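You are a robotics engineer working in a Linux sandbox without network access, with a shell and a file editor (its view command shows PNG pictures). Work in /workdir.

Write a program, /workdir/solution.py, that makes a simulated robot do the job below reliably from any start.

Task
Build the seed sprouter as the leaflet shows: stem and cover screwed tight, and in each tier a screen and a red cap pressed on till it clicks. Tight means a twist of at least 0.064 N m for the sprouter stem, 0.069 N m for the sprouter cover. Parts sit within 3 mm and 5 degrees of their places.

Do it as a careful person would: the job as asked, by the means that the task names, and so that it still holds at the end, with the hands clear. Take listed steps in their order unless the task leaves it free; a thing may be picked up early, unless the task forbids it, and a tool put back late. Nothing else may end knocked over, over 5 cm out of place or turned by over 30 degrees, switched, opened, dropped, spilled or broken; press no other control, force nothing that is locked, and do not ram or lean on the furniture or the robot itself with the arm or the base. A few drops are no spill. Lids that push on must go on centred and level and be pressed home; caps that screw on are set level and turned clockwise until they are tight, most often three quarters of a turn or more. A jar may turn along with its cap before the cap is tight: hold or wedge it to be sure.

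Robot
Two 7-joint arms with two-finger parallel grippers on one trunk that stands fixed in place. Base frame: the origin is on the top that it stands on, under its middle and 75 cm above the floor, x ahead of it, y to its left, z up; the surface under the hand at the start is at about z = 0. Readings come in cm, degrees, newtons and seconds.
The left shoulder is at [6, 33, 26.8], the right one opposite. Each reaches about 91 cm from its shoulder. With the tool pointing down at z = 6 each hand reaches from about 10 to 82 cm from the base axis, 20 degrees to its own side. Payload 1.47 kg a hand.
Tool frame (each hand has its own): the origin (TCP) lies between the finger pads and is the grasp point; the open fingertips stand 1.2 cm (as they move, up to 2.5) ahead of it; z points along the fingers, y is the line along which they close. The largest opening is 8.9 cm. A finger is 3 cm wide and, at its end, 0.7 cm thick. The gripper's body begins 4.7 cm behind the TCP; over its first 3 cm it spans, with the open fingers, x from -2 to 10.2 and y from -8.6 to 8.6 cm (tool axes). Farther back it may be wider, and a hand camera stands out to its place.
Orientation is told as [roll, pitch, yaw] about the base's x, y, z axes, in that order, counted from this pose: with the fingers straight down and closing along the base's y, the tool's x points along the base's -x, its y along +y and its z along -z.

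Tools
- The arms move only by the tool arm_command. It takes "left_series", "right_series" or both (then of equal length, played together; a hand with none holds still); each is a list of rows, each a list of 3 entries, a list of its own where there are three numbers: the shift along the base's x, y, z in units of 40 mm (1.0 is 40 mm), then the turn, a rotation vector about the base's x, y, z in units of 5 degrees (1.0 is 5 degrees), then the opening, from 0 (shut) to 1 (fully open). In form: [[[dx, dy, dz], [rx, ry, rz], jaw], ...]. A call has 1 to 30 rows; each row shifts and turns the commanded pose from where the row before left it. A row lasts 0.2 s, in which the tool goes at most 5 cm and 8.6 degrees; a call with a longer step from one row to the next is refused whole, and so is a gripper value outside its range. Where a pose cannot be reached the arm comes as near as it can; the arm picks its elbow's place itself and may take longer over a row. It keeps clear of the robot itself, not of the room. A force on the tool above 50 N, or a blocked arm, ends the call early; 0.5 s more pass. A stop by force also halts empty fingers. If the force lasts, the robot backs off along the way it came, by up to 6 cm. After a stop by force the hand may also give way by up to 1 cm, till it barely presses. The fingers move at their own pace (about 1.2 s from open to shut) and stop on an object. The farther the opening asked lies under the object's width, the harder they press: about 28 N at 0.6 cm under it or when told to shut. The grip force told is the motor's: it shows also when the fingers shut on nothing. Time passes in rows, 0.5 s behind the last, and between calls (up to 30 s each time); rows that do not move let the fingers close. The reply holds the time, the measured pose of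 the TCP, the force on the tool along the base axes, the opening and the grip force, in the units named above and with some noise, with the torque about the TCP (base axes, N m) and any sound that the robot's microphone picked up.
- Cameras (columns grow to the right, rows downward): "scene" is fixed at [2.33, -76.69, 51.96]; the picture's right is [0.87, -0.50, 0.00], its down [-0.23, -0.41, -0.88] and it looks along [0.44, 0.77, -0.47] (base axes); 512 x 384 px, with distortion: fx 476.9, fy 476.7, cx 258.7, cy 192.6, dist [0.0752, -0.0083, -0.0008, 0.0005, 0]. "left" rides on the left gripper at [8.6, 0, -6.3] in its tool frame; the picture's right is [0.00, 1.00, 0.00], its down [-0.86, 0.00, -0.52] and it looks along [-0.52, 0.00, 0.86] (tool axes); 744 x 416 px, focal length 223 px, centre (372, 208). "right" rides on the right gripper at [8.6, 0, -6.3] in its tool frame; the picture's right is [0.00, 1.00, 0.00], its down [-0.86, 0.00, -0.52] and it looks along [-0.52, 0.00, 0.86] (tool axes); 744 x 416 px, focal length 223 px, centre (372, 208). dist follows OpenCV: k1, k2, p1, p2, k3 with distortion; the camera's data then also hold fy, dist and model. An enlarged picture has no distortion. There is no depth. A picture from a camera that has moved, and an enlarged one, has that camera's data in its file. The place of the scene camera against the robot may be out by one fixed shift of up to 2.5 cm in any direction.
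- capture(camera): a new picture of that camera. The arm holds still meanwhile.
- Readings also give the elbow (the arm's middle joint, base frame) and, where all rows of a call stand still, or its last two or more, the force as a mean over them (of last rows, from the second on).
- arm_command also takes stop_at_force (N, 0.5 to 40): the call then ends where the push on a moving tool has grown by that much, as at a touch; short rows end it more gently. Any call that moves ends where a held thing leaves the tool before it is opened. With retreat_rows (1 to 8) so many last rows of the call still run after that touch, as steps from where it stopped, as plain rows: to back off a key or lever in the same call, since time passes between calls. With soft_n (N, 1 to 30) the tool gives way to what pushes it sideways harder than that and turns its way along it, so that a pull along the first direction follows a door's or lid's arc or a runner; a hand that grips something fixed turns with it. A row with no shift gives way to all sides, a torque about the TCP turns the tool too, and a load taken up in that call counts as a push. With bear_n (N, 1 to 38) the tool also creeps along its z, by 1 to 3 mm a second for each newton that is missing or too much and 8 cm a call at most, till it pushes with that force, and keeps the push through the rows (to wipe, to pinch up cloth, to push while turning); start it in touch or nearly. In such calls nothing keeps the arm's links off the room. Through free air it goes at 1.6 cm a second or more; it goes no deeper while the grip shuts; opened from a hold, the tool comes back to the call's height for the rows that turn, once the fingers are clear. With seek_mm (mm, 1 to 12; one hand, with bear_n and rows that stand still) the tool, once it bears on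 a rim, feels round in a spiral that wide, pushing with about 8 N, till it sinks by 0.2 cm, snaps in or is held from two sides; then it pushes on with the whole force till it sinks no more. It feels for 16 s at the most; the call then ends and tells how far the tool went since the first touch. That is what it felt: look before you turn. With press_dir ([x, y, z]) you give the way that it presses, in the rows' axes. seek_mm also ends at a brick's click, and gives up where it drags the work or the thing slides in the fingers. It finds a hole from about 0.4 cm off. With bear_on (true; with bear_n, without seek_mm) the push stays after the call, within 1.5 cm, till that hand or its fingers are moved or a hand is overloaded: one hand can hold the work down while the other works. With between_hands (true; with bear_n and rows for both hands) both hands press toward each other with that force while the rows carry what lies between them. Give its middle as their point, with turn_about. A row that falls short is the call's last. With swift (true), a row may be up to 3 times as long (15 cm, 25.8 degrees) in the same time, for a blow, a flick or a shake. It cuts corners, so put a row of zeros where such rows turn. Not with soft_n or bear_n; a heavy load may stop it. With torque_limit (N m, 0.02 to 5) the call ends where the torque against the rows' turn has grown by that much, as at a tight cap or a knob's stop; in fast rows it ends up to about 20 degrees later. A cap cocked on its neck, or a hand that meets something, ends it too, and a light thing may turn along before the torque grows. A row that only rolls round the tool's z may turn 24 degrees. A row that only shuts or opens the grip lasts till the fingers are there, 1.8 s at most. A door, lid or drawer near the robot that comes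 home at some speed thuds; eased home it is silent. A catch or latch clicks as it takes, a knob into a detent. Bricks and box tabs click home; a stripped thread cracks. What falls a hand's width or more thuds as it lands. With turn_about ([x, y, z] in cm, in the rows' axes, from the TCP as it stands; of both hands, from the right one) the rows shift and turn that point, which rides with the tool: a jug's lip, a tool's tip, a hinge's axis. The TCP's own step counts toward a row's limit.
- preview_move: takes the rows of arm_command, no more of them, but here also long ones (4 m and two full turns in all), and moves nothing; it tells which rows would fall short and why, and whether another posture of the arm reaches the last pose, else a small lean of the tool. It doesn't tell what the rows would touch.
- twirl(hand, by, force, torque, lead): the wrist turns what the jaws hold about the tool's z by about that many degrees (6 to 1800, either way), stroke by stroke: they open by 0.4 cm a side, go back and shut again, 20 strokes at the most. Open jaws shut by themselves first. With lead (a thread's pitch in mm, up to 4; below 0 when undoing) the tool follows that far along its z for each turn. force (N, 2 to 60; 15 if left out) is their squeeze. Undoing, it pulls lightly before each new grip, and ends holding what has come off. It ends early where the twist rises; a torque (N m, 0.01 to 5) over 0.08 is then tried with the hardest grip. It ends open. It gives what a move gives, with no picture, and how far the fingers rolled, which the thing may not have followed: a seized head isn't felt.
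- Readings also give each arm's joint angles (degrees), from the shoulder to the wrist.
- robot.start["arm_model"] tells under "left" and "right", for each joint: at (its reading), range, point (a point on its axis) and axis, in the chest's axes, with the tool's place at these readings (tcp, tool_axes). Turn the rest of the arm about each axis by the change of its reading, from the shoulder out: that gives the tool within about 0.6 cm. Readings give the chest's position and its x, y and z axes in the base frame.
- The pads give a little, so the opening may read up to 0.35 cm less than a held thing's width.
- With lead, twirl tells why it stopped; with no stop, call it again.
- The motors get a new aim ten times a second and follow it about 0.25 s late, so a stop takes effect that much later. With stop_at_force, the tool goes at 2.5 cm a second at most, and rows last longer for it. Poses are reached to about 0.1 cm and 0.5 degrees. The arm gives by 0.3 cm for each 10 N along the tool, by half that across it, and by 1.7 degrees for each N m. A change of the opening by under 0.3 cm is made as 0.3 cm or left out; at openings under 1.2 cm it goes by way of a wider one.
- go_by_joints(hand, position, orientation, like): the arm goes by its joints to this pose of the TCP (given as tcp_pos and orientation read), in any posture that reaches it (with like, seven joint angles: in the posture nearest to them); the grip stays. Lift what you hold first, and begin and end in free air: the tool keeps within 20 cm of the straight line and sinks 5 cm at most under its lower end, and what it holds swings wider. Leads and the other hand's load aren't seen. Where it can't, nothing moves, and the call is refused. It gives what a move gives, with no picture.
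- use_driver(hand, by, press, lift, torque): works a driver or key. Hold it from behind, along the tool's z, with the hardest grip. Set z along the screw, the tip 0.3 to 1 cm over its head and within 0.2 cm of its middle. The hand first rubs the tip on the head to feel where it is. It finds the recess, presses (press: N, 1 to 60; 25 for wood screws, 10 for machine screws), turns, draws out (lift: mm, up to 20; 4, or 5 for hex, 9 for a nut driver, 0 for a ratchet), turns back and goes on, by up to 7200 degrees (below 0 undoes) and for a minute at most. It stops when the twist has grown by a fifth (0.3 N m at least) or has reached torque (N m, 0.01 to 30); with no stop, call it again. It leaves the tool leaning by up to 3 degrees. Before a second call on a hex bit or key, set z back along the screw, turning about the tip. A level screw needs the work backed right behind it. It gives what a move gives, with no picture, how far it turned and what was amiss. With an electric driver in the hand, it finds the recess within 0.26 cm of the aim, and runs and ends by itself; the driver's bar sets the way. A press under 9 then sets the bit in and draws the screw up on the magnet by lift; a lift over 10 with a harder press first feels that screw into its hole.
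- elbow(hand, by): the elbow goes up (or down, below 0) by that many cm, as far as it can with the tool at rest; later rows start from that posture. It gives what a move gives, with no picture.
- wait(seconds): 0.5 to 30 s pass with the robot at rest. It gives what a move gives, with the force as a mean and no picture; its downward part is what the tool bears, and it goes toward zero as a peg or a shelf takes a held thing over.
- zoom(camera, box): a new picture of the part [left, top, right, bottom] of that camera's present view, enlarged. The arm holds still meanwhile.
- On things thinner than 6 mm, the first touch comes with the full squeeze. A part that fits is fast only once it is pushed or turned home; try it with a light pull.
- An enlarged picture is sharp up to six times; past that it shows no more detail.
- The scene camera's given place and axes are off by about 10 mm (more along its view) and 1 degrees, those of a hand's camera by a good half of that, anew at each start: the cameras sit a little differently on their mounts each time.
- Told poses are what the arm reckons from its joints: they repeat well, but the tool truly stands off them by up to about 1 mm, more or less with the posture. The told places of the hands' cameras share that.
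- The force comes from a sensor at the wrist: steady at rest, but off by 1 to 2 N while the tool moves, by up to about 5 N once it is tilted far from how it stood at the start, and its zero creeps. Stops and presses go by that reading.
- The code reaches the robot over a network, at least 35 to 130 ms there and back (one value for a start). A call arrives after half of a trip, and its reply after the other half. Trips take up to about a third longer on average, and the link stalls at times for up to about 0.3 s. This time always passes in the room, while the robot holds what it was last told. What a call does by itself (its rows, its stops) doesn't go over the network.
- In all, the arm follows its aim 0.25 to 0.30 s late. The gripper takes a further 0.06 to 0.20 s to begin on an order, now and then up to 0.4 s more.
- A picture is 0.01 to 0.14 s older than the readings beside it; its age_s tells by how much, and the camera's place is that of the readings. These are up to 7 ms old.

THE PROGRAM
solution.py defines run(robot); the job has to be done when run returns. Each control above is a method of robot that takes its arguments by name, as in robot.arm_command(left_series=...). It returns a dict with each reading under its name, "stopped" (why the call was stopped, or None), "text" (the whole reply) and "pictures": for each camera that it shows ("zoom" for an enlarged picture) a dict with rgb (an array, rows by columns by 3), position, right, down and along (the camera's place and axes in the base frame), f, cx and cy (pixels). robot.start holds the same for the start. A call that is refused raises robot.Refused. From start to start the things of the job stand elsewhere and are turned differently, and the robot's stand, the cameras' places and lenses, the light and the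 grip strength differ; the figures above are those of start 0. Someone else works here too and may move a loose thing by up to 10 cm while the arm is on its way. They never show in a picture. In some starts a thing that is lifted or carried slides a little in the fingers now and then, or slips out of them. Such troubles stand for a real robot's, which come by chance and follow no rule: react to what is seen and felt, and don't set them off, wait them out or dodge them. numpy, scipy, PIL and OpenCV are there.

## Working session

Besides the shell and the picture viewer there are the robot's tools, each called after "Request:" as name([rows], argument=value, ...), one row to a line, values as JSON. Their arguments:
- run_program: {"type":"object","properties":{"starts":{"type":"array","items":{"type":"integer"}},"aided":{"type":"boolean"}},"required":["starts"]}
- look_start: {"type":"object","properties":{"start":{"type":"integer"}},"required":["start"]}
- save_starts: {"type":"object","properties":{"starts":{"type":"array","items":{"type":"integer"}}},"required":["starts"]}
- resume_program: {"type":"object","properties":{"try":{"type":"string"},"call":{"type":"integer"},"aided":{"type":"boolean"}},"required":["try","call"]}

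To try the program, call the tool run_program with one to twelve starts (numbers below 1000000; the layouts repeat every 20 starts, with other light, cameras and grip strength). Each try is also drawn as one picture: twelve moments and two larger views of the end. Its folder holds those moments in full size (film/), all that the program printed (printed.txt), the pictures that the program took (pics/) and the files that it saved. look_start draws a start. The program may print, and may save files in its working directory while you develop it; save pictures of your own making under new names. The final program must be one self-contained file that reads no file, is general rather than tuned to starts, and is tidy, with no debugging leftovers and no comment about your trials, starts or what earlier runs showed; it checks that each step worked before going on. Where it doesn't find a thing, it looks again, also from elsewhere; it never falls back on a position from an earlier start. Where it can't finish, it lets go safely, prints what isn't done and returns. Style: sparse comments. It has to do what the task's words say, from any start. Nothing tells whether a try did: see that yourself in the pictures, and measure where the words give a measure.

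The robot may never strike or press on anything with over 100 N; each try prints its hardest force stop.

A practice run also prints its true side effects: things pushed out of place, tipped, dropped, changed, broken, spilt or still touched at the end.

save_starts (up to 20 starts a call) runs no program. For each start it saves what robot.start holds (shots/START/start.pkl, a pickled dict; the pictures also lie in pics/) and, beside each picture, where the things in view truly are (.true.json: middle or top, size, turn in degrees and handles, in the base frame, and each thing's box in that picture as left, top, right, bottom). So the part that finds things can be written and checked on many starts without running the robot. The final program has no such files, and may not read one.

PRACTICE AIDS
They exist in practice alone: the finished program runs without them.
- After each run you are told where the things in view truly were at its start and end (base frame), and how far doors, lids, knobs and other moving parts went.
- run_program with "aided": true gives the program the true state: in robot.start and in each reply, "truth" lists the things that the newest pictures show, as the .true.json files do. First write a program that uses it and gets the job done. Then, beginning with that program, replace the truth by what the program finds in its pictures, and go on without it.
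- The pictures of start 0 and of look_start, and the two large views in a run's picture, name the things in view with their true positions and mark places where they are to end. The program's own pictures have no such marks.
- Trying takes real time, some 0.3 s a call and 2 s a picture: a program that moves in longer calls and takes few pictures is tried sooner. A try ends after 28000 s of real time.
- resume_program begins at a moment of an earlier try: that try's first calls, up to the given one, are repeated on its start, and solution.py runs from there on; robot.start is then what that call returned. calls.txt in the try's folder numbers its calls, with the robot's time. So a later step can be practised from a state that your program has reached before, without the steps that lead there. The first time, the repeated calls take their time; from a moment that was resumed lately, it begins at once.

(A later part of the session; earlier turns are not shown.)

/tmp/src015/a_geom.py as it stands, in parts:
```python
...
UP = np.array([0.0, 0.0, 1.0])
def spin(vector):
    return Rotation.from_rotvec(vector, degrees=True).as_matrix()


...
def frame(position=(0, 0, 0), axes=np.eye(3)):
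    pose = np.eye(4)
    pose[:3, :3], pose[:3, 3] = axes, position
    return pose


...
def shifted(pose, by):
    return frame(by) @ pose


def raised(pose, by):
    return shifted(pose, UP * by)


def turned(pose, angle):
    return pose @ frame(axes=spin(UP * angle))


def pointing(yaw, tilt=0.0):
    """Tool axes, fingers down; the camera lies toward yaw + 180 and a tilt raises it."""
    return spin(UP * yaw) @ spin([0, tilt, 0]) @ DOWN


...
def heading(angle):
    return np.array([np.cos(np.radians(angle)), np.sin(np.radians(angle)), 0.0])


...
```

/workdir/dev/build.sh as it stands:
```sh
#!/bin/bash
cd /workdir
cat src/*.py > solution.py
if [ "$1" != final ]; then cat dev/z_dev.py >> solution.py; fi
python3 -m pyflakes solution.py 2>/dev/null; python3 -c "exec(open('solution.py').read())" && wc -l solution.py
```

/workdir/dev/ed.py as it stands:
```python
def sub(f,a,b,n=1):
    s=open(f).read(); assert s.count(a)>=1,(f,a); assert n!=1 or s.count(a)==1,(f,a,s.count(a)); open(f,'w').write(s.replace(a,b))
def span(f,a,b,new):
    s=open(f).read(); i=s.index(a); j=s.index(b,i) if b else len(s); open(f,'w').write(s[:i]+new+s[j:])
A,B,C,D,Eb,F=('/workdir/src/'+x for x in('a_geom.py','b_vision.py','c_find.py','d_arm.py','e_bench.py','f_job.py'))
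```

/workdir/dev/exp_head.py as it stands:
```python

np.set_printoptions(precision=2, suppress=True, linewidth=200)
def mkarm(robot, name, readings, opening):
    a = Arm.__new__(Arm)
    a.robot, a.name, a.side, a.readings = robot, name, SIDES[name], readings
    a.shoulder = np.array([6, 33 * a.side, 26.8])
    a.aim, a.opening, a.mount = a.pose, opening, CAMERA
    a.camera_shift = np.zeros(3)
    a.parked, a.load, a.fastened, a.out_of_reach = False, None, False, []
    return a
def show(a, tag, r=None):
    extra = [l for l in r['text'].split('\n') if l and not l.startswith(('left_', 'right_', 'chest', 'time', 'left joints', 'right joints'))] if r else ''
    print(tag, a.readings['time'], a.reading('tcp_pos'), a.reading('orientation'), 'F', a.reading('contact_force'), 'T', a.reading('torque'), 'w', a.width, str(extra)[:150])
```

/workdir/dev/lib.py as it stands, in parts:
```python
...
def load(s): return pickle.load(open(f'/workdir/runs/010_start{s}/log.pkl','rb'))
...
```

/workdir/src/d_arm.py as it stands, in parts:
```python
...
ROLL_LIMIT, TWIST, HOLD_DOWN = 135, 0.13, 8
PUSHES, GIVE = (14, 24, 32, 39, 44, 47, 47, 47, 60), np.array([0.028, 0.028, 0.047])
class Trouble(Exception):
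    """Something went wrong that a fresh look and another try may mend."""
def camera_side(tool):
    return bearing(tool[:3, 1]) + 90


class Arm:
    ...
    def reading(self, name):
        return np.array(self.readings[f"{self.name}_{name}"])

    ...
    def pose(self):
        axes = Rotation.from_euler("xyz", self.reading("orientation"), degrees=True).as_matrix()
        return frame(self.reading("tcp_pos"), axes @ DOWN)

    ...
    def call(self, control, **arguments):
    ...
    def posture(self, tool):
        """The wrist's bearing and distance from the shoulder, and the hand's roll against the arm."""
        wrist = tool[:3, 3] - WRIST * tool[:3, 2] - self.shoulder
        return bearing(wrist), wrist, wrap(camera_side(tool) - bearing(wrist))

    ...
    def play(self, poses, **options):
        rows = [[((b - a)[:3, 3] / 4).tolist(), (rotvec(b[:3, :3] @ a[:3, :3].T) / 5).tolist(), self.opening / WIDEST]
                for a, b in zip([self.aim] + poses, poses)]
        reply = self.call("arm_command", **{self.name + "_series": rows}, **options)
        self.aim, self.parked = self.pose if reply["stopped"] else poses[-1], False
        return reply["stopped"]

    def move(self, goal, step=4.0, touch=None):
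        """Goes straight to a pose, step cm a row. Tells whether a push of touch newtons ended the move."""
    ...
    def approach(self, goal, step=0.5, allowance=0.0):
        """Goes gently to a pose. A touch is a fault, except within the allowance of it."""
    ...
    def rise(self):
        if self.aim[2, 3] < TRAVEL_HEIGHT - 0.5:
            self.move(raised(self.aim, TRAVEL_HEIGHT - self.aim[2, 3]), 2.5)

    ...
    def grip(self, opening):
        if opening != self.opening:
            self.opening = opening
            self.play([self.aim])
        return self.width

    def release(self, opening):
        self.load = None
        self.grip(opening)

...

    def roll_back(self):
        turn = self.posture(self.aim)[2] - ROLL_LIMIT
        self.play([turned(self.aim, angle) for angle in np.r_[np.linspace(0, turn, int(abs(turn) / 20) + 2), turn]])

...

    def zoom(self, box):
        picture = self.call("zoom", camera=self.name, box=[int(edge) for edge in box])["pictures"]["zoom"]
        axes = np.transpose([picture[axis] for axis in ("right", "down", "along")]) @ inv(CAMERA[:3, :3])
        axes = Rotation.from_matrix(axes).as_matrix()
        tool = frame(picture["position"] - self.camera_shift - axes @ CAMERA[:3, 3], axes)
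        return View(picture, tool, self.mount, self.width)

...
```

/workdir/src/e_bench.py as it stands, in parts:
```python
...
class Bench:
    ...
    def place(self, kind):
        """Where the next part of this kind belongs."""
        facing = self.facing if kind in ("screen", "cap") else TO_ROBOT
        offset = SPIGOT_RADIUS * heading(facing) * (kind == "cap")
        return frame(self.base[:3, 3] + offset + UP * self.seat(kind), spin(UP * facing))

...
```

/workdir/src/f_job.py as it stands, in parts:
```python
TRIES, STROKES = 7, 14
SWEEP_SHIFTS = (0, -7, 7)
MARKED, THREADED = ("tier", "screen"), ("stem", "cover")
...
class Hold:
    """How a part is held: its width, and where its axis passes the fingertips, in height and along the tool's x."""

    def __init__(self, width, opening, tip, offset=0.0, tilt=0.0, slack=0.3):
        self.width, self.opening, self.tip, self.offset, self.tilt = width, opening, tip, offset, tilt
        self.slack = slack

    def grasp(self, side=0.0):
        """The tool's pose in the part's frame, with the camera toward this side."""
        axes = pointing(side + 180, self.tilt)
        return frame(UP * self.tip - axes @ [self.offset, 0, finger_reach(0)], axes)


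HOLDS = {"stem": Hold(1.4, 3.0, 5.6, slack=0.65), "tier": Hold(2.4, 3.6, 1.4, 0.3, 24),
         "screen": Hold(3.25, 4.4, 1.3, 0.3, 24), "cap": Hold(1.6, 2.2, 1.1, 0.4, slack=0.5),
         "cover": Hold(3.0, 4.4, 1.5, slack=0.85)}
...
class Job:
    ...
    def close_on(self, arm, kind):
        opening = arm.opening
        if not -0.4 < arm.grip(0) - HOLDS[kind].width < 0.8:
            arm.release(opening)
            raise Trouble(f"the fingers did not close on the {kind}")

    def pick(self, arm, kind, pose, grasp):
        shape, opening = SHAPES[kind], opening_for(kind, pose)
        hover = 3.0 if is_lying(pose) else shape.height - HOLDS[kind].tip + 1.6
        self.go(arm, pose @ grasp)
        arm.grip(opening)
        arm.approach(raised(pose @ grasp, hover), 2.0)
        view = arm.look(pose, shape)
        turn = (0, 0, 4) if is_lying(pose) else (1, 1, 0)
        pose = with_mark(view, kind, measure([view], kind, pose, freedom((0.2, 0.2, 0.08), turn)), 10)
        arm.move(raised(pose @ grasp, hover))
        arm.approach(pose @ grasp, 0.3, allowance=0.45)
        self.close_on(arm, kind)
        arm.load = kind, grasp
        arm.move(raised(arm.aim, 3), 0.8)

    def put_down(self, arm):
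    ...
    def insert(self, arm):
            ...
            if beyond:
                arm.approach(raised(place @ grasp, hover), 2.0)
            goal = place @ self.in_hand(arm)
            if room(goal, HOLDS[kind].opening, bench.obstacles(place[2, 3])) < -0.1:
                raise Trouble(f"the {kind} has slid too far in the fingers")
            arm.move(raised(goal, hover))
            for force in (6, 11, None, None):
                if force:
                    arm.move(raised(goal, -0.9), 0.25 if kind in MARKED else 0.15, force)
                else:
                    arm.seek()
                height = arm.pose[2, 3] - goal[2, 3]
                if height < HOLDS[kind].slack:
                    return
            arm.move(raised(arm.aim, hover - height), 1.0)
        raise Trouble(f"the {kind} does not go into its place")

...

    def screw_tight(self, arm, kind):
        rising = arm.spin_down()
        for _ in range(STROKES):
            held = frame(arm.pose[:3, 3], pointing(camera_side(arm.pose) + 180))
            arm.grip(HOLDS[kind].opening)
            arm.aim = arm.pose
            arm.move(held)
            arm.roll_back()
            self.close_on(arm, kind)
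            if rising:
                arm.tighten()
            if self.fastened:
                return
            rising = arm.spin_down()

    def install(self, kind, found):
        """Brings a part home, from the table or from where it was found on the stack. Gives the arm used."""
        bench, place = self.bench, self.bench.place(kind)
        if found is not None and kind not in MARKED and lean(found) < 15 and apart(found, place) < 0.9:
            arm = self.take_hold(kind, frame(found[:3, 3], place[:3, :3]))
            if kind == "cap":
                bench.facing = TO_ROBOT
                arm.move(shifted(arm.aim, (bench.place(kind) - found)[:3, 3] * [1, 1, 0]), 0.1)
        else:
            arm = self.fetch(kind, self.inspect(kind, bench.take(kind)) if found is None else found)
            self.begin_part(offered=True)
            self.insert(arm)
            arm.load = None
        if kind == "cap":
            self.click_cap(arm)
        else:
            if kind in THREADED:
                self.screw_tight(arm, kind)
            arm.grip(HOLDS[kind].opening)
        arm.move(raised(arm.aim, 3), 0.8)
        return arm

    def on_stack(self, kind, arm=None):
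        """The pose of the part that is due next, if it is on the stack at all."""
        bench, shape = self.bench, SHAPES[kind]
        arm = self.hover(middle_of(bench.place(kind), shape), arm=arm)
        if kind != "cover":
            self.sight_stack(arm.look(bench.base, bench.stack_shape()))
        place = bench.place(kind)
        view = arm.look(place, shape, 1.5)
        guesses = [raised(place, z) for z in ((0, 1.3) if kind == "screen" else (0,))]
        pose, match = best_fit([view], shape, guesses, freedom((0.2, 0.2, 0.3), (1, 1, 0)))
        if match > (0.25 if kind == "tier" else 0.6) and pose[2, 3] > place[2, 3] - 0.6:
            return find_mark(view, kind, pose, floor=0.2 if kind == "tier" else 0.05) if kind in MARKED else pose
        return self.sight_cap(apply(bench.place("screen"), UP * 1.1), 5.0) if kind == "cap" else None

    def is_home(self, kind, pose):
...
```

```bash
cd /workdir && cat > dev/tiers.py <<'E'
import pickle,sys,glob,re,numpy as np
for r in sorted(sum((glob.glob(f'/workdir/runs/{a}_*') for a in sys.argv[1:]),[])):
    try: L=pickle.load(open(r+'/log.pkl','rb'))
    except Exception: continue
    T=open(r+'/dev.txt').read().split('\n')
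    def st(v):
        b=[t for t in v['truth'] or [] if t['name']=='sprouter base']
        if not b: return None
        c=b[0]['centre']
        return sorted((t['centre'][2],t['yaw'],t['centre'][0]-c[0],t['centre'][1]-c[1]) for t in v['truth'] if t['name']=='sprouter tier' and np.hypot(t['centre'][0]-c[0],t['centre'][1]-c[1])<1)
    for i,l in enumerate(T):
        m=re.search(r'FIT \d+ in_hand tier v \[(\d+)\]',l)
        if not m: continue
        n=int(m.group(1)); a=st(L['views'][n]); b=st(L['views'][n+1]) if n+1<len(L['views']) else None
        if not a or not b or len(a)!=len(b): continue
        ev=[]
        for x in T[i+1:i+9]:
            if '==' in x: break
            if 'arm_c' in x and ('stop_at' in x or 'seek' in x):
                p=re.findall(r'\[([^\]]*)\]',x); w=re.search(r' w ([\d.]+)',x).group(1)
                ev.append(('seek' if 'seek' in x else 'T' if 'TOUCH' in x else '50' if 'limit' in x else '-')+f"({p[0].split()[2]},w{w})")
            elif 'arm_c 2' in x and not ev: ev.append('w'+re.search(r' w ([\d.]+)',x).group(1)+' ori'+re.findall(r'\[([^\]]*)\]',x)[1].split()[2])
        print(r.split('/')[-1][:12].ljust(12),len(a),'dyaw',[int(y[1]-x[1]) for x,y in zip(a[:-1],b[:-1])],'end',int(b[-1][1]),' '.join(ev))
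E
python3 dev/tiers.py 015 018 021 | cut -c1-150
```

```text
015_start0   1 dyaw [] end -90 w2.39 ori39.8 -(11.61,w2.39) T(7.4,w2.39)
015_start0   2 dyaw [0] end -90 w2.32 ori60.3 -(11.94,w2.32) T(10.43,w2.32)
015_start0   3 dyaw [0, 0] end -90 w2.23 ori25. T(13.43,w2.23)
015_start1   1 dyaw [] end -89 w2.21 ori23.5 -(12.29,w2.21) T(8.12,w2.21)
015_start1   2 dyaw [0] end -90 w2.41 ori42.3 -(12.09,w2.41) T(10.56,w2.41)
015_start10  1 dyaw [] end -89 w2.24 ori25.5 -(11.73,w2.24) T(7.53,w2.24)
015_start10  2 dyaw [-1] end -93 w2.31 ori59.5 T(16.12,w2.31) seek(10.37,w2.24)
015_start14  1 dyaw [] end -90 w2.4 ori39.7 -(11.56,w2.4) T(7.34,w2.4)
015_start14  2 dyaw [0] end -90 w2.33 ori-12.8 -(11.92,w2.33) T(10.4,w2.33)
015_start14  3 dyaw [0, 0] end -90 w2.4 ori49.9 T(13.35,w2.4)
015_start15  1 dyaw [] end -90 w2.41 ori45. -(11.63,w2.41) T(7.36,w2.41)
015_start15  2 dyaw [0] end -89 w2.26 ori24.8 -(12.02,w2.26) T(10.42,w2.26)
015_start16  1 dyaw [] end -90 w2.24 ori24.8 -(11.71,w2.24) T(7.44,w2.24)
015_start16  2 dyaw [0] end -90 w2.41 ori5.6 -(11.97,w2.41) T(10.45,w2.41)
015_start18  1 dyaw [] end -90 w2.39 ori40. -(11.71,w2.39) T(7.44,w2.39)
015_start18  2 dyaw [0] end -90 w2.23 ori65. -(12.03,w2.23) T(10.43,w2.23)
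015_start18  3 dyaw [0, 0] end -89 w2.23 ori25.1 T(13.48,w2.23)
015_start2   1 dyaw [] end -91 w2.25 ori-25.6 -(11.44,w2.25) T(7.25,w2.25)
015_start2   2 dyaw [0] end -90 w2.35 ori55.1 -(12.06,w2.35) T(10.42,w2.35)
015_start2   3 dyaw [0, 0] end -90 w2.25 ori25. T(13.4,w2.25)
015_start5   1 dyaw [] end -90 w2.4 ori39.6 -(11.81,w2.4) T(7.5,w2.4)
015_start5   2 dyaw [0] end -89 w2.24 ori24.7 -(11.98,w2.24) T(10.4,w2.24)
015_start5   3 dyaw [0, 0] end -90 w2.24 ori24.8 T(13.46,w2.24)
015_start9   1 dyaw [] end -89 w2.24 ori25.4 -(11.57,w2.24) T(7.31,w2.24)
018_start16  1 dyaw [] end -89 w2.24 ori25. -(11.64,w2.24) T(7.42,w2.24)
018_start16  2 dyaw [0] end -90 w2.24 ori24.8 -(11.8,w2.24) T(10.49,w2.24)
018_start16  3 dyaw [0, 0] end -90 w2.31 ori30.8 T(13.5,w2.31)
018_start2   1 dyaw [] end -91 w2.25 ori-24.3 -(11.98,w2.25) T(7.8,w2.25)
018_start2   2 dyaw [0] end -90 w2.33 ori58.2 -(11.69,w2.33) T(10.46,w2.33)
018_start2   3 dyaw [0, 0] end -90 w2.25 ori25. T(13.38,w2.25)
018_start24  1 dyaw [] end -90 w2.36 ori35.3 -(11.69,w2.36) T(7.46,w2.36)
018_start9   1 dyaw [] end -89 w2.24 ori24.9 -(11.46,w2.24) T(7.28,w2.24)
018_start9   2 dyaw [0] end -89 w2.24 ori25. -(11.57,w2.24) T(10.33,w2.24)
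018_start9   3 dyaw [0, 0] end -89 w2.38 ori10.2 T(13.36,w2.38)
021_start14  1 dyaw [] end -90 w2.4 ori40.4 -(11.67,w2.4) T(7.49,w2.4)
021_start14  2 dyaw [0] end -90 w2.33 ori-15.4 -(11.6,w2.33) T(10.44,w2.33)
021_start14  3 dyaw [0, 0] end -90 w2.4 ori49.8 T(13.44,w2.4)
021_start19  1 dyaw [] end -89 w2.4 ori40.6 -(11.71,w2.4) T(7.48,w2.4)
021_start19  2 dyaw [0] end -90 w2.4 ori5. -(11.7,w2.4) T(10.42,w2.4)
021_start19  3 dyaw [0, 0] end -94 w2.4 ori49.8 T(13.39,w2.35)
021_start19  3 dyaw [-2, -4] end -93 w2.23 ori-25.1 T(13.43,w2.21)
021_start24  1 dyaw [] end -92 w2.24 ori25.9 -(11.71,w2.2) T(7.88,w2.2) T(7.88,w2.2) seek(7.82,w2.2) seek(7.75,w2.2)
021_start24  2 dyaw [0] end -90 w2.36 ori54.8 -(11.72,w2.36) T(10.48,w2.36)
021_start24  3 dyaw [6, 14] end -87 w2.39 ori-3.8 T(13.22,w2.36)
021_start24  3 dyaw [0, 0] end -89 T(13.16,w2.28)
021_start29  1 dyaw [] end -89 w2.24 ori23.6 -(11.91,w2.24) T(7.72,w2.24)
021_start29  2 dyaw [-9] end -87 w2.24 ori24.9 -(11.64,w2.24) T(10.57,w2.2)
021_start29  2 dyaw [0] end -90 w2.24 ori24.7 -(11.53,w2.24) T(10.4,w2.24)
021_start29  3 dyaw [2, 4] end -88 w2.39 ori0.1 50(13.41,w2.39)
021_start33  1 dyaw [] end -90 w2.41 ori39.9 -(11.53,w2.41) T(7.42,w2.41)
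021_start33  2 dyaw [-3] end -84 w2.41 ori-5. -(11.56,w2.41) T(10.32,w2.35)
021_start33  2 dyaw [0] end -89 w2.24 ori24.8 -(11.62,w2.24) T(10.49,w2.24)
021_start33  3 dyaw [0, 0] end -89 w2.24 ori25. T(13.37,w2.24)
021_start46  1 dyaw [] end -89 w2.42 ori40.5 -(11.68,w2.42) T(7.44,w2.42)
021_start46  2 dyaw [0] end -89 w2.24 ori25.7 -(11.61,w2.24) T(10.35,w2.24)
021_start46  3 dyaw [0, -3] end -92 w2.24 ori20.6 T(13.43,w2.24)
```

```bash
cd /workdir && cat > /tmp/e3.py <<'E'
def yaws(a):
    t = a.call("zoom", camera=a.name, box=[0, 0, 744, 416])['truth']
    return [(x['name'].split()[-1], x['yaw'], x['tilt'], x['centre']) for x in t if x['name'] in ('sprouter tier', 'sprouter base') and abs(x['centre'][1]) < 2]
def run(robot):
    a = mkarm(robot, 'left', dict(robot.start), 0)
    show(a, 'start'); print(yaws(a))
    a.play([raised(a.aim, -0.3), raised(a.aim, -0.6), raised(a.aim, -0.6)])
    for i in range(9):
        s = a.play([raised(a.aim, -0.1)] * 3)
        print(a.reading('tcp_pos'), a.reading('contact_force'), a.reading('torque'), a.width, s, [y[1:] for y in yaws(a)])
E
cat src/a_geom.py src/b_vision.py src/c_find.py src/d_arm.py dev/exp_head.py /tmp/e3.py > solution.py; python3 -c "exec(open('solution.py').read())"; python3 - <<'E'
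import pickle
L=pickle.load(open('/workdir/runs/021_start29/log.pkl','rb'))
for n in (49,50):
    print([ (t['name'].split()[-1],t['centre'],t['yaw'],t['tilt']) for t in L['views'][n]['truth'] if abs(t['centre'][1])<3 and abs(t['centre'][0]-35)<5])
print(L['views'][49]['truth'][0])
E
```

```text
[('tier', [35.1, 0.1, 5.4], -90.0, 0), ('screen', [35.2, 0.2, 5.3], -89.0, 0), ('tier', [35.1, 0.1, 17.1], -89.0, 0), ('stem', [35.1, 0.1, 9.0], -132.0, 0), ('cap', [31.5, 0.1, 5.5], 1.0, 0), ('base', [35.1, 0.1, 3.0], -90.0, 0)]
[('tier', [35.1, 0.2, 5.4], -99.0, 0), ('screen', [35.1, 0.2, 5.3], -98.0, 0), ('tier', [35.2, 0.1, 8.4], -87.0, 0), ('stem', [35.1, 0.1, 9.0], -132.0, 0), ('cap', [31.6, 0.7, 5.5], -7.0, 0), ('base', [35.1, 0.1, 3.0], -90.0, 0)]
{'name': 'sprouter tier', 'centre': [35.1, 0.1, 5.4], 'size': [11.0, 11.0, 3.0], 'yaw': -90.0, 'tilt': 0, 'foot_top_z': [3.9, 6.9]}
```

Request:
resume_program(try="021_start29", call=254, aided=true)

```text
start 29: the program ran to its end; ended at 549 s after 20 calls; force stops 0; side effects: sp tier3 is still touched; picture: runs/022_start29/film.png
truly, at the start (base frame, cm): sprouter tier middle [46.9, 16.9, 2.4], turned 25.0 degrees; seed screen middle [45.5, -15.7, 2.0], turned -78.0 degrees; sprouter tier middle [53.4, 33.0, 2.4], turned -167.0 degrees; seed screen middle [47.5, -28.5, 2.0], turned -90.0 degrees; sprouter tier middle [23.8, 32.4, 2.2], turned 12.0 degrees; seed screen middle [32.9, -30.6, 2.0], turned 22.0 degrees; sprouter stem middle [49.5, 0.0, 6.0], turned -90.0 degrees; siphon cap middle [21.3, 3.9, 0.8], turned 81.0 degrees; siphon cap middle [19.7, -1.5, 0.8], turned -20.0 degrees; siphon cap middle [54.7, -3.5, 1.7], turned -170.0 degrees; sprouter cover middle [24.3, 15.0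, 2.4], turned 108.0 degrees; sprouter base middle [35.0, 0.0, 3.0], turned -90.0 degrees; sprouter work board middle [40.0, 0.0, 1.1], turned -90.0 degrees; sprouter leaflet middle [68.8, -4.1, 13.3], turned -92.0 degrees; orange t-shirt middle [73.6, 29.3, 3.2], its own corners (two of the hem, then the upper outer ends) [[75.0, 21.1, 0.2], [73.2, 27.9, 0.2], [83.9, 33.9, 0.1], [66.1, 23.6, 0.1]], the middle of its top edge [76.1, 37.0, 0.6], 19% lying open
truly, at the end (base frame, cm): sprouter tier middle [35.1, 0.1, 5.4], turned -90.0 degrees; seed screen middle [35.2, 0.2, 5.3], turned -89.0 degrees; sprouter tier middle [53.4, 33.0, 2.4], turned -167.0 degrees; seed screen middle [47.5, -28.5, 2.0], turned -90.0 degrees; sprouter tier middle [35.2, 0.1, 8.4], turned -89.0 degrees; seed screen middle [32.9, -30.6, 2.0], turned 22.0 degrees; sprouter stem middle [35.1, 0.1, 9.0], turned -132.0 degrees; siphon cap middle [31.5, 0.1, 5.5], turned 1.0 degrees; siphon cap middle [19.7, -1.5, 0.8], turned -20.0 degrees; siphon cap middle [54.6, -3.5, 1.7], turned -170.0 degrees; sprouter cover middle [24.3, 15.0, 2.4], turned 108.0 degrees; sprouter base middle [35.1, 0.1, 3.0], turned -90.0 degrees; sprouter work board middle [40.0, 0.0, 1.1], turned -90.0 degrees; sprouter leaflet middle [68.8, -4.1, 13.3], turned -92.0 degrees
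start 536.2 [36.28  0.72 11.63] [-0.5 24.1 24.9] F [ 0.3 -0.1 -1. ] T [ 0.01  0.06 -0.04] w 2.24 
[('tier', -90.0, 0, [35.1, 0.1, 5.4]), ('tier', -89.0, 0, [35.1, 0.1, 9.6]), ('base', -90.0, 0, [35.1, 0.1, 3.0])]
[36.25  0.72 10.93] [ 0.2 -0.1 -0.9] [ 0.02  0.04 -0.04] 2.24 None [(-90.0, 0, [35.1, 0.1, 5.4]), (-89.0, 0, [35.1, 0.1, 8.9]), (-90.0, 0, [35.1, 0.1, 3.0])]
[36.25  0.72 10.88] [ 0.1 -0.2 -0.7] [ 0.03  0.03 -0.04] 2.24 None [(-90.0, 0, [35.1, 0.1, 5.4]), (-89.0, 0, [35.1, 0.1, 8.8]), (-90.0, 0, [35.1, 0.1, 3.0])]
[36.28  0.73 10.75] [ 0.3 -0.2 -0.8] [ 0.02  0.04 -0.04] 2.24 None [(-90.0, 0, [35.1, 0.1, 5.4]), (-89.0, 0, [35.1, 0.1, 8.7]), (-90.0, 0, [35.1, 0.1, 3.0])]
[36.27  0.75 10.64] [ 0.   0.  -0.9] [ 0.    0.01 -0.02] 2.24 None [(-90.0, 0, [35.1, 0.1, 5.4]), (-89.0, 0, [35.1, 0.1, 8.6]), (-90.0, 0, [35.1, 0.1, 3.0])]
[36.27  0.73 10.51] [ 0.2  0.1 -0.7] [-0.02  0.04 -0.02] 2.24 None [(-90.0, 0, [35.1, 0.1, 5.4]), (-89.0, 0, [35.1, 0.1, 8.5]), (-90.0, 0, [35.1, 0.1, 3.0])]
[36.3   0.71 10.46] [ 0.1 -0.1 -0.2] [ 0.03  0.07 -0.03] 2.24 None [(-90.0, 0, [35.1, 0.1, 5.4]), (-89.0, 0, [35.1, 0.1, 8.4]), (-90.0, 0, [35.1, 0.1, 3.0])]
[36.3   0.72 10.46] [ 0.1 -0.3  2.2] [ 0.09  0.18 -0.01] 2.24 None [(-90.0, 0, [35.1, 0.1, 5.4]), (-89.0, 0, [35.1, 0.1, 8.4]), (-90.0, 0, [35.1, 0.1, 3.0])]
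[36.31  0.71 10.46] [-0.7  0.6  4.9] [ 0.09  0.23 -0.01] 2.24 None [(-90.0, 0, [35.1, 0.1, 5.4]), (-89.0, 0, [35.1, 0.1, 8.4]), (-90.0, 0, [35.1, 0.1, 3.0])]
[36.32  0.71 10.46] [-1.8  1.4  7.4] [ 0.12  0.22 -0.02] 2.24 None [(-90.0, 0, [35.1, 0.1, 5.4]), (-89.0, 0, [35.2, 0.1, 8.4]), (-90.0, 0, [35.1, 0.1, 3.0])]
```

```bash
cd /workdir && cat > /tmp/e3.py <<'E'
def yaws(a):
    t = a.call("zoom", camera=a.name, box=[0, 0, 744, 416])['truth']
    return [(int(x['yaw']), x['centre'][:2]) for x in t if x['name'] in ('sprouter tier',) and abs(x['centre'][1]) < 2]
def run(robot):
    a = mkarm(robot, 'left', dict(robot.start), 0)
    top = a.aim
    for dx, dy in [(0,0),(0,0),(0,0),(.05,0),(-.05,0),(0,.05),(0,-.05),(.1,0),(-.1,0),(0,.1),(0,-.1),(0,0),(.15,0),(-.15,0),(0,.15),(0,-.15),(0,0)]:
        t = shifted(top, [dx, dy, 0])
        a.move(t)
        r = a.move(raised(t, -2.1), 0.25, 6)
        print(dx, dy, a.reading('tcp_pos'), a.reading('contact_force'), a.width, yaws(a))
        a.move(t, 0.5)
E
cat src/a_geom.py src/b_vision.py src/c_find.py src/d_arm.py dev/exp_head.py /tmp/e3.py > solution.py; python3 -c "exec(open('solution.py').read())"
```

```text
(no output)
```

Request:
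resume_program(try="021_start29", call=254, aided=true)

```text
start 29: the program ran to its end; ended at 614 s after 68 calls; force stops 0; side effects: sp tier3 is still touched; picture: runs/023_start29/film.png
truly, at the start (base frame, cm): sprouter tier middle [46.9, 16.9, 2.4], turned 25.0 degrees; seed screen middle [45.5, -15.7, 2.0], turned -78.0 degrees; sprouter tier middle [53.4, 33.0, 2.4], turned -167.0 degrees; seed screen middle [47.5, -28.5, 2.0], turned -90.0 degrees; sprouter tier middle [23.8, 32.4, 2.2], turned 12.0 degrees; seed screen middle [32.9, -30.6, 2.0], turned 22.0 degrees; sprouter stem middle [49.5, 0.0, 6.0], turned -90.0 degrees; siphon cap middle [21.3, 3.9, 0.8], turned 81.0 degrees; siphon cap middle [19.7, -1.5, 0.8], turned -20.0 degrees; siphon cap middle [54.7, -3.5, 1.7], turned -170.0 degrees; sprouter cover middle [24.3, 15.0, 2.4], turned 108.0 degrees; sprouter base middle [35.0, 0.0, 3.0], turned -90.0 degrees; sprouter work board middle [40.0, 0.0, 1.1], turned -90.0 degrees; sprouter leaflet middle [68.8, -4.1, 13.3], turned -92.0 degrees; orange t-shirt middle [73.6, 29.3, 3.2], its own corners (two of the hem, then the upper outer ends) [[75.0, 21.1, 0.2], [73.2, 27.9, 0.2], [83.9, 33.9, 0.1], [66.1, 23.6, 0.1]], the middle of its top edge [76.1, 37.0, 0.6], 19% lying open
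truly, at the end (base frame, cm): sprouter tier middle [35.1, 0.1, 5.4], turned -93.0 degrees; seed screen middle [35.0, 0.3, 5.3], turned -94.0 degrees; sprouter tier middle [53.4, 33.0, 2.4], turned -167.0 degrees; seed screen middle [47.5, -28.5, 2.0], turned -90.0 degrees; sprouter tier middle [35.1, 0.1, 9.7], turned -89.0 degrees; seed screen middle [32.9, -30.6, 2.0], turned 22.0 degrees; sprouter stem middle [35.1, 0.1, 9.0], turned -132.0 degrees; siphon cap middle [31.5, 0.3, 5.5], turned -2.0 degrees; siphon cap middle [19.7, -1.5, 0.8], turned -20.0 degrees; siphon cap middle [54.6, -3.5, 1.7], turned -170.0 degrees; sprouter cover middle [24.3, 15.0, 2.4], turned 108.0 degrees; sprouter base middle [35.1, 0.1, 3.0], turned -90.0 degrees; sprouter work board middle [40.0, 0.0, 1.1], turned -90.0 degrees; sprouter leaflet middle [68.8, -4.1, 13.3], turned -92.0 degrees
0 0 [36.3   0.69 10.45] [ 0.4 -0.1  0.2] 2.24 [(-90, [35.1, 0.1]), (-89, [35.1, 0.1])]
0 0 [36.32  0.7  10.42] [0.1 0.3 0.3] 2.2 [(-96, [35.2, 0.2]), (-88, [35.1, 0.1])]
0 0 [36.32  0.68 10.4 ] [ 0.1  0.1 -0.1] 2.2 [(-96, [35.2, 0.2]), (-88, [35.2, 0.1])]
0.05 0 [36.36  0.74 10.42] [-0.4  0.6  0.3] 2.2 [(-93, [35.1, 0.2]), (-89, [35.2, 0.1])]
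-0.05 0 [36.29  0.73 10.34] [-0.1  0.1 -0.2] 2.24 [(-93, [35.1, 0.2]), (-89, [35.1, 0.1])]
0 0.05 [36.31  0.77 10.36] [ 0.   0.2 -0.4] 2.24 [(-93, [35.1, 0.2]), (-89, [35.1, 0.2])]
0 -0.05 [36.36  0.69 10.36] [-0.2  0.2  0. ] 2.24 [(-93, [35.1, 0.2]), (-89, [35.2, 0.1])]
0.1 0 [36.38  0.72 10.36] [-0.3  0.4  0.2] 2.24 [(-93, [35.1, 0.2]), (-89, [35.2, 0.1])]
-0.1 0 [36.26  0.69 10.33] [ 0.4  0.5 -0.2] 2.24 [(-93, [35.1, 0.2]), (-89, [35.1, 0.1])]
0 0.1 [36.34  0.79 10.34] [ 0.   0.3 -0.2] 2.24 [(-93, [35.1, 0.2]), (-89, [35.2, 0.2])]
0 -0.1 [36.32  0.69 10.37] [-0.2  0.9  0.1] 2.24 [(-93, [35.1, 0.2]), (-89, [35.1, 0.1])]
0 0 [36.33  0.71 10.35] [ 0.   0.1 -0.5] 2.24 [(-93, [35.1, 0.2]), (-89, [35.2, 0.1])]
0.15 0 [36.39  0.75 10.35] [-0.9  0.4 -0.2] 2.24 [(-93, [35.1, 0.2]), (-89, [35.2, 0.1])]
-0.15 0 [36.24  0.74 10.37] [ 1.5  0.1 -0.6] 2.24 [(-93, [35.1, 0.2]), (-89, [35.1, 0.1])]
0 0.15 [36.29  0.81 10.34] [-0.4 -0.6  0.1] 2.24 [(-93, [35.1, 0.2]), (-89, [35.1, 0.2])]
0 -0.15 [36.31  0.67 10.36] [-0.4  1.  -0.4] 2.24 [(-93, [35.1, 0.2]), (-89, [35.1, 0.1])]
0 0 [36.33  0.7  10.36] [-0.3  0.4  0. ] 2.24 [(-93, [35.1, 0.1]), (-89, [35.2, 0.1])]
```

```bash
cd /workdir && cat > /tmp/e3.py <<'E'
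def yaws(a):
    t = a.call("zoom", camera=a.name, box=[300, 100, 444, 200])['truth']
    t = sorted((x for x in t if x['name'] in ('sprouter tier',) and abs(x['centre'][1]) < 2), key=lambda x: x['centre'][2])
    return [int(x['yaw']) for x in t], t[-1]['centre']
def run(robot):
    a = mkarm(robot, 'left', dict(robot.start), 0)
    rng = np.random.default_rng(1)
    a.move(raised(a.aim, -0.6))
    top = a.aim
    y, c = yaws(a)
    axis = top[:3, 3] * [1, 1, 0] + [35.12 - 36.28, 0.1 - 0.72, 0]
    res = {}
    for i in range(96):
        rel = (0, 0, 1, -1, 2, -3)[i % 6]; step = (0.25, 0.06)[i // 6 % 2]
        d = y[0] + rel - y[1] + rng.uniform(-.3, .3)
        top = frame(axis) @ frame(axes=spin(UP * d)) @ frame(-axis) @ top
        t = shifted(top, np.r_[rng.normal(size=2) * 0.03, 0])
        a.move(t)
        before = [y[0], y[0] + rel]
        r = a.move(raised(t, -1.3), step, 6)
        z = a.reading('tcp_pos')[2]
        a.move(t, 0.5)
        y, c = yaws(a)
        res.setdefault((step, rel), []).append(f"{y[0] - before[0]}/{y[1] - before[1]}" if abs(y[0] - before[0]) + abs(y[1] - before[1]) > 1 else '.')
        if abs(y[0] + 90) > 35: break
    for k in sorted(res): print(k, ' '.join(res[k]))
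    print(y, c, z)
E
cat src/a_geom.py src/b_vision.py src/c_find.py src/d_arm.py dev/exp_head.py /tmp/e3.py > solution.py; python3 -c "exec(open('solution.py').read())"
```

```text
(no output)
```

Request:
resume_program(try="021_start29", call=254, aided=true)

```text
start 29: the program ran to its end; ended at 1013 s after 386 calls; force stops 1, the hardest at 50 N; side effects: sp tier3 is still touched; picture: runs/024_start29/film.png
truly, at the start (base frame, cm): sprouter tier middle [46.9, 16.9, 2.4], turned 25.0 degrees; seed screen middle [45.5, -15.7, 2.0], turned -78.0 degrees; sprouter tier middle [53.4, 33.0, 2.4], turned -167.0 degrees; seed screen middle [47.5, -28.5, 2.0], turned -90.0 degrees; sprouter tier middle [23.8, 32.4, 2.2], turned 12.0 degrees; seed screen middle [32.9, -30.6, 2.0], turned 22.0 degrees; sprouter stem middle [49.5, 0.0, 6.0], turned -90.0 degrees; siphon cap middle [21.3, 3.9, 0.8], turned 81.0 degrees; siphon cap middle [19.7, -1.5, 0.8], turned -20.0 degrees; siphon cap middle [54.7, -3.5, 1.7], turned -170.0 degrees; sprouter cover middle [24.3, 15.0, 2.4], turned 108.0 degrees; sprouter base middle [35.0, 0.0, 3.0], turned -90.0 degrees; sprouter work board middle [40.0, 0.0, 1.1], turned -90.0 degrees; sprouter leaflet middle [68.8, -4.1, 13.3], turned -92.0 degrees; orange t-shirt middle [73.6, 29.3, 3.2], its own corners (two of the hem, then the upper outer ends) [[75.0, 21.1, 0.2], [73.2, 27.9, 0.2], [83.9, 33.9, 0.1], [66.1, 23.6, 0.1]], the middle of its top edge [76.1, 37.0, 0.6], 19% lying open
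truly, at the end (base frame, cm): sprouter tier middle [35.2, 0.1, 5.4], turned -97.0 degrees; seed screen middle [35.1, 0.2, 5.3], turned -98.0 degrees; sprouter tier middle [53.5, 33.0, 2.4], turned -167.0 degrees; seed screen middle [47.5, -28.5, 2.0], turned -90.0 degrees; sprouter tier middle [35.1, 0.1, 9.1], turned -100.0 degrees; seed screen middle [32.9, -30.6, 2.0], turned 22.0 degrees; sprouter stem middle [35.2, 0.1, 9.0], turned -132.0 degrees; siphon cap middle [31.6, 0.5, 5.5], turned -5.0 degrees; siphon cap middle [19.7, -1.5, 0.8], turned -20.0 degrees; siphon cap middle [54.6, -3.5, 1.7], turned -170.0 degrees; sprouter cover middle [24.3, 15.0, 2.4], turned 108.0 degrees; sprouter base middle [35.2, 0.1, 3.0], turned -90.0 degrees; sprouter work board middle [40.0, 0.0, 1.1], turned -90.0 degrees; sprouter leaflet middle [68.8, -4.1, 13.3], turned -92.0 degrees
(0.06, -3) . . . . . . . .
(0.06, -1) . . . . . . . .
(0.06, 0) . . . . . . . . . . . . . . . .
(0.06, 1) . -4/1 . . . . . .
(0.06, 2) . . . . . 1/-1 . .
(0.25, -3) . . . . . . -2/1 .
(0.25, -1) . . . . . . . .
(0.25, 0) . . . . . . . . . . . . . . . .
(0.25, 1) . . . . . -2/1 . .
(0.25, 2) . . . . . . . 1/-1
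[-97, -100] [35.1, 0.1, 9.1] 10.3
```

```bash
cd /workdir && cat > /tmp/e3.py <<'E'
def yaws(a):
    t = a.call("zoom", camera=a.name, box=[300, 100, 444, 200])['truth']
    t = sorted((x for x in t if x['name'] in ('sprouter tier',) and abs(x['centre'][1]) < 2), key=lambda x: x['centre'][2])
    return [int(x['yaw']) for x in t], t[-1]['centre']
def run(robot):
    a = mkarm(robot, 'left', dict(robot.start), 0)
    rng = np.random.default_rng(2)
    seat = raised(a.aim, 10.45 - a.aim[2, 3])
    a.move(raised(seat, 0.6))
    axis = seat[:3, 3] * [1, 1, 0] + [35.12 - 36.28, 0.1 - 0.72, 0]
    res = {}
    for i in range(105):
        mode = 'ABC'[i % 3]; rel = (0, 1, -1, 0, 2)[i // 3 % 5]
        y, c = yaws(a)
        if abs(y[0] + 90) > 35: break
        d = y[0] + rel - y[1] + rng.uniform(-.3, .3)
        seat = frame(axis) @ frame(axes=spin(UP * d)) @ frame(-axis) @ seat
        t = shifted(seat, np.r_[rng.normal(size=2) * 0.03, 0])
        before = [y[0], y[0] + rel]
        if mode == 'C':
            p = axis + UP * 7
            t = frame(p) @ frame(axes=spin(heading(rng.uniform(0, 360)) * 1.0)) @ frame(-p) @ t
        a.move(raised(t, 0.6))
        if mode == 'B': a.move(raised(t, 0.22), 0.25)
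        else: a.move(raised(t, -0.9), 0.25, 6)
        a.grip(3.6)
        y, c = yaws(a)
        res.setdefault(mode, []).append(f"{y[0] - before[0]}/{y[1] - before[1]}" if abs(y[0] - before[0]) + abs(y[1] - before[1]) > 1 else '.')
        a.aim, keep = a.aim, None
        a.move(seat)
        a.aim = a.pose
        a.move(seat)
        a.grip(0)
        a.move(raised(seat, 0.6), 0.5)
    for k in sorted(res): print(k, ' '.join(res[k]))
    print(y, c)
E
cat src/a_geom.py src/b_vision.py src/c_find.py src/d_arm.py dev/exp_head.py /tmp/e3.py > solution.py; python3 -c "exec(open('solution.py').read())"
```

```text
(no output)
```

Request:
resume_program(try="021_start29", call=254, aided=true)

```text
start 29: the program ran to its end; ended at 1403 s after 946 calls; force stops 1, the hardest at 50 N; side effects: sp tier3 is still touched; picture: runs/025_start29/film.png
truly, at the start (base frame, cm): sprouter tier middle [46.9, 16.9, 2.4], turned 25.0 degrees; seed screen middle [45.5, -15.7, 2.0], turned -78.0 degrees; sprouter tier middle [53.4, 33.0, 2.4], turned -167.0 degrees; seed screen middle [47.5, -28.5, 2.0], turned -90.0 degrees; sprouter tier middle [23.8, 32.4, 2.2], turned 12.0 degrees; seed screen middle [32.9, -30.6, 2.0], turned 22.0 degrees; sprouter stem middle [49.5, 0.0, 6.0], turned -90.0 degrees; siphon cap middle [21.3, 3.9, 0.8], turned 81.0 degrees; siphon cap middle [19.7, -1.5, 0.8], turned -20.0 degrees; siphon cap middle [54.7, -3.5, 1.7], turned -170.0 degrees; sprouter cover middle [24.3, 15.0, 2.4], turned 108.0 degrees; sprouter base middle [35.0, 0.0, 3.0], turned -90.0 degrees; sprouter work board middle [40.0, 0.0, 1.1], turned -90.0 degrees; sprouter leaflet middle [68.8, -4.1, 13.3], turned -92.0 degrees; orange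 t-shirt middle [73.6, 29.3, 3.2], its own corners (two of the hem, then the upper outer ends) [[75.0, 21.1, 0.2], [73.2, 27.9, 0.2], [83.9, 33.9, 0.1], [66.1, 23.6, 0.1]], the middle of its top edge [76.1, 37.0, 0.6], 19% lying open
truly, at the end (base frame, cm): sprouter tier middle [35.3, 0.2, 5.4], turned -79.0 degrees; seed screen middle [35.2, 0.2, 5.3], turned -76.0 degrees; sprouter tier middle [53.5, 33.0, 2.4], turned -167.0 degrees; seed screen middle [47.5, -28.5, 2.0], turned -90.0 degrees; sprouter tier middle [35.3, 0.2, 9.0], turned -77.0 degrees; seed screen middle [32.9, -30.6, 2.0], turned 22.0 degrees; sprouter stem middle [35.3, 0.2, 9.0], turned -132.0 degrees; siphon cap middle [31.8, -0.5, 5.5], turned 12.0 degrees; siphon cap middle [19.7, -1.5, 0.8], turned -20.0 degrees; siphon cap middle [54.6, -3.5, 1.7], turned -170.0 degrees; sprouter cover middle [24.3, 15.0, 2.4], turned 108.0 degrees; sprouter base middle [35.3, 0.2, 3.0], turned -90.0 degrees; sprouter work board middle [40.0, 0.0, 1.1], turned -90.0 degrees; sprouter leaflet middle [68.8, -4.1, 13.3], turned -92.0 degrees
A . . . . . . . . . . . . . . . . . . . . . . . . . . . . . . . . . . .
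B . . 0/-2 . . . . . . . . . . . . . . . . . . . . . . . . . . . . . . . .
C . . . . . . . . . . . . . . . . . . . . . . . . . . . . . . . . . . .
[-79, -77] [35.3, 0.2, 8.4]
```

```bash
cd /workdir && grep -c "torque grew" runs/021_start*/dev.txt; python3 - <<'E'
exec(open('dev/ed.py').read())
span(D,'    def roll_back(self):','    def zoom(self, box):','''    def roll_back(self, position):
        """Sets the open hand upright at this position, and rolls it back for a new stroke."""
        self.move(frame(position, pointing(camera_side(self.aim) + 180)))
        turn = self.posture(self.aim)[2] - ROLL_LIMIT
        self.play([turned(self.aim, angle) for angle in np.r_[np.linspace(0, turn, int(abs(turn) / 20) + 2), turn]])
        self.aim = frame(self.pose[:3, 3], self.aim[:3, :3])

    def screw(self, angles, **options):
        """Turns the held part clockwise and bears on it, which keeps the base from turning along."""
        stopped = self.play([turned(self.aim, angle) for angle in angles], bear_n=HOLD_DOWN, **options)
        if not stopped:
            self.aim = raised(self.aim, self.pose[2, 3] - GIVE[2] * HOLD_DOWN - self.aim[2, 3])
        elif "torque" not in stopped:
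            raise Trouble(stopped)
        return bool(stopped)

    def spin_down(self):
        """One quick stroke. Tells whether the twist has begun to rise."""
        angle = np.clip(self.posture(self.aim)[2] + ROLL_LIMIT, 1, 238)
        return self.screw(np.r_[np.linspace(0, angle, int(angle / 8.6) + 2), angle], torque_limit=0.045)

    def tighten(self, zero):
        """Turns on in small steps until the twist, read at rest, is well above what is asked."""
        for _ in range(14):
            self.screw([1.5, 3, 3, 3])
            if self.reading("torque")[2] - zero > TWIST:
                self.fastened = True
                return

''')
span(F,'    def screw_tight(self, arm, kind):','    def install(self','''    def screw_tight(self, arm, kind):
        hold = HOLDS[kind]
        position = (raised(self.bench.place(kind), 0.35) @ hold.grasp())[:3, 3]
        for _ in range(STROKES):
            rising = arm.spin_down()
            arm.grip(hold.opening)
            arm.roll_back(position)
            zero = arm.reading("torque")[2]
            self.close_on(arm, kind)
            if rising:
                arm.tighten(zero)
            if self.fastened:
                return

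''')
sub(F,'TRIES, STROKES = 7, 14','TRIES, STROKES = 7, 18')
sub(F,'''    """How a part is held: its width, and where its axis passes the fingertips, in height and along the tool's x."""

    def __init__(self, width, opening, tip, offset=0.0, tilt=0.0, slack=0.3):''','''    """How a part is held: its width, and where its axis passes the fingertips, in height and along the tool's x.

    It counts as let down into its place within slack of its seat.
    """

    def __init__(self, width, opening, tip, offset=0.0, tilt=0.0, slack=0.8):''')
sub(F,'''                    arm.move(raised(goal, -0.9), 0.25 if kind in MARKED else 0.15, force)''','''                    arm.move(raised(goal, 0.2 if kind == "tier" else -0.9), 0.25 if kind in MARKED else 0.15, force)''')
sub(F,'''        self.close_on(arm, kind)
        arm.load = kind, grasp
        arm.move(raised(arm.aim, 3), 0.8)
''','''        empty = arm.reading("contact_force")[2]
        self.close_on(arm, kind)
        arm.load = kind, grasp
        arm.move(raised(arm.aim, 3), 0.8)
        if empty - arm.reading("contact_force")[2] > HEAVIEST:
            arm.move(raised(arm.aim, -3), 0.4)
            arm.release(opening)
            raise Trouble(f"the {kind} hangs on to something")
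''')
sub(F,'TRIES, STROKES = 7, 18\n','TRIES, STROKES = 7, 18\nHEAVIEST = 3.5\n')
sub(F,'''        if match > (0.25 if kind == "tier" else 0.6) and pose[2, 3] > place[2, 3] - 0.6:
''','''        if match > (0.25 if kind == "tier" else 0.6) and pose[2, 3] > place[2, 3] - 0.6:
            if kind == "cover" and pose[2, 3] < place[2, 3] + 0.9:
                bench.base = shifted(bench.base, (pose - place)[:3, 3] * [1, 1, 0])
''')
E
python3 - <<'E'
import glob,re,numpy as np
from collections import defaultdict
D=defaultdict(list)
for f in glob.glob('/workdir/runs/0[12][158]_start*/dev.txt'):
    L=open(f).read().split('\n')
    for i,l in enumerate(L):
        m=re.search(r'== pick (\w+) (\w+)',l)
        if not m: continue
        seg=[]
        for x in L[i+1:i+14]:
            if '==' in x or 'TROUBLE' in x: break
            if 'arm_c' in x: seg.append(float(re.findall(r'F \[([^\]]*)\]',x)[0].split()[2]))
        if len(seg)>=6: D[m.group(2)].append(seg[-3]-seg[-1])
for k,v in D.items(): print(k,len(v),np.round(np.sort(v)[[0,len(v)//2,-2,-1]],1))
E
dev/build.sh
```

```text
runs/021_start14/dev.txt:6
runs/021_start19/dev.txt:7
runs/021_start24/dev.txt:6
runs/021_start29/dev.txt:6
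runs/021_start33/dev.txt:5
runs/021_start46/dev.txt:6
stem 21 [0.1 0.4 0.8 0.9]
tier 67 [0.  0.6 1.  1.3]
screen 50 [0.  0.4 0.8 0.8]
cap 66 [-0.3  0.2  1.1  3.2]
cover 14 [0.4 0.6 1.1 9.6]
1541 solution.py
```

```bash
cd /workdir && python3 - <<'E'
exec(open('dev/ed.py').read())
sub(F,'''        arm.approach(pose @ grasp, 0.3, allowance=0.45)
        empty = arm.reading("contact_force")[2]
''','''        empty = arm.reading("contact_force")[2]
        arm.approach(pose @ grasp, 0.3, allowance=0.45)
''')
E
dev/build.sh
```

```text
1541 solution.py
```

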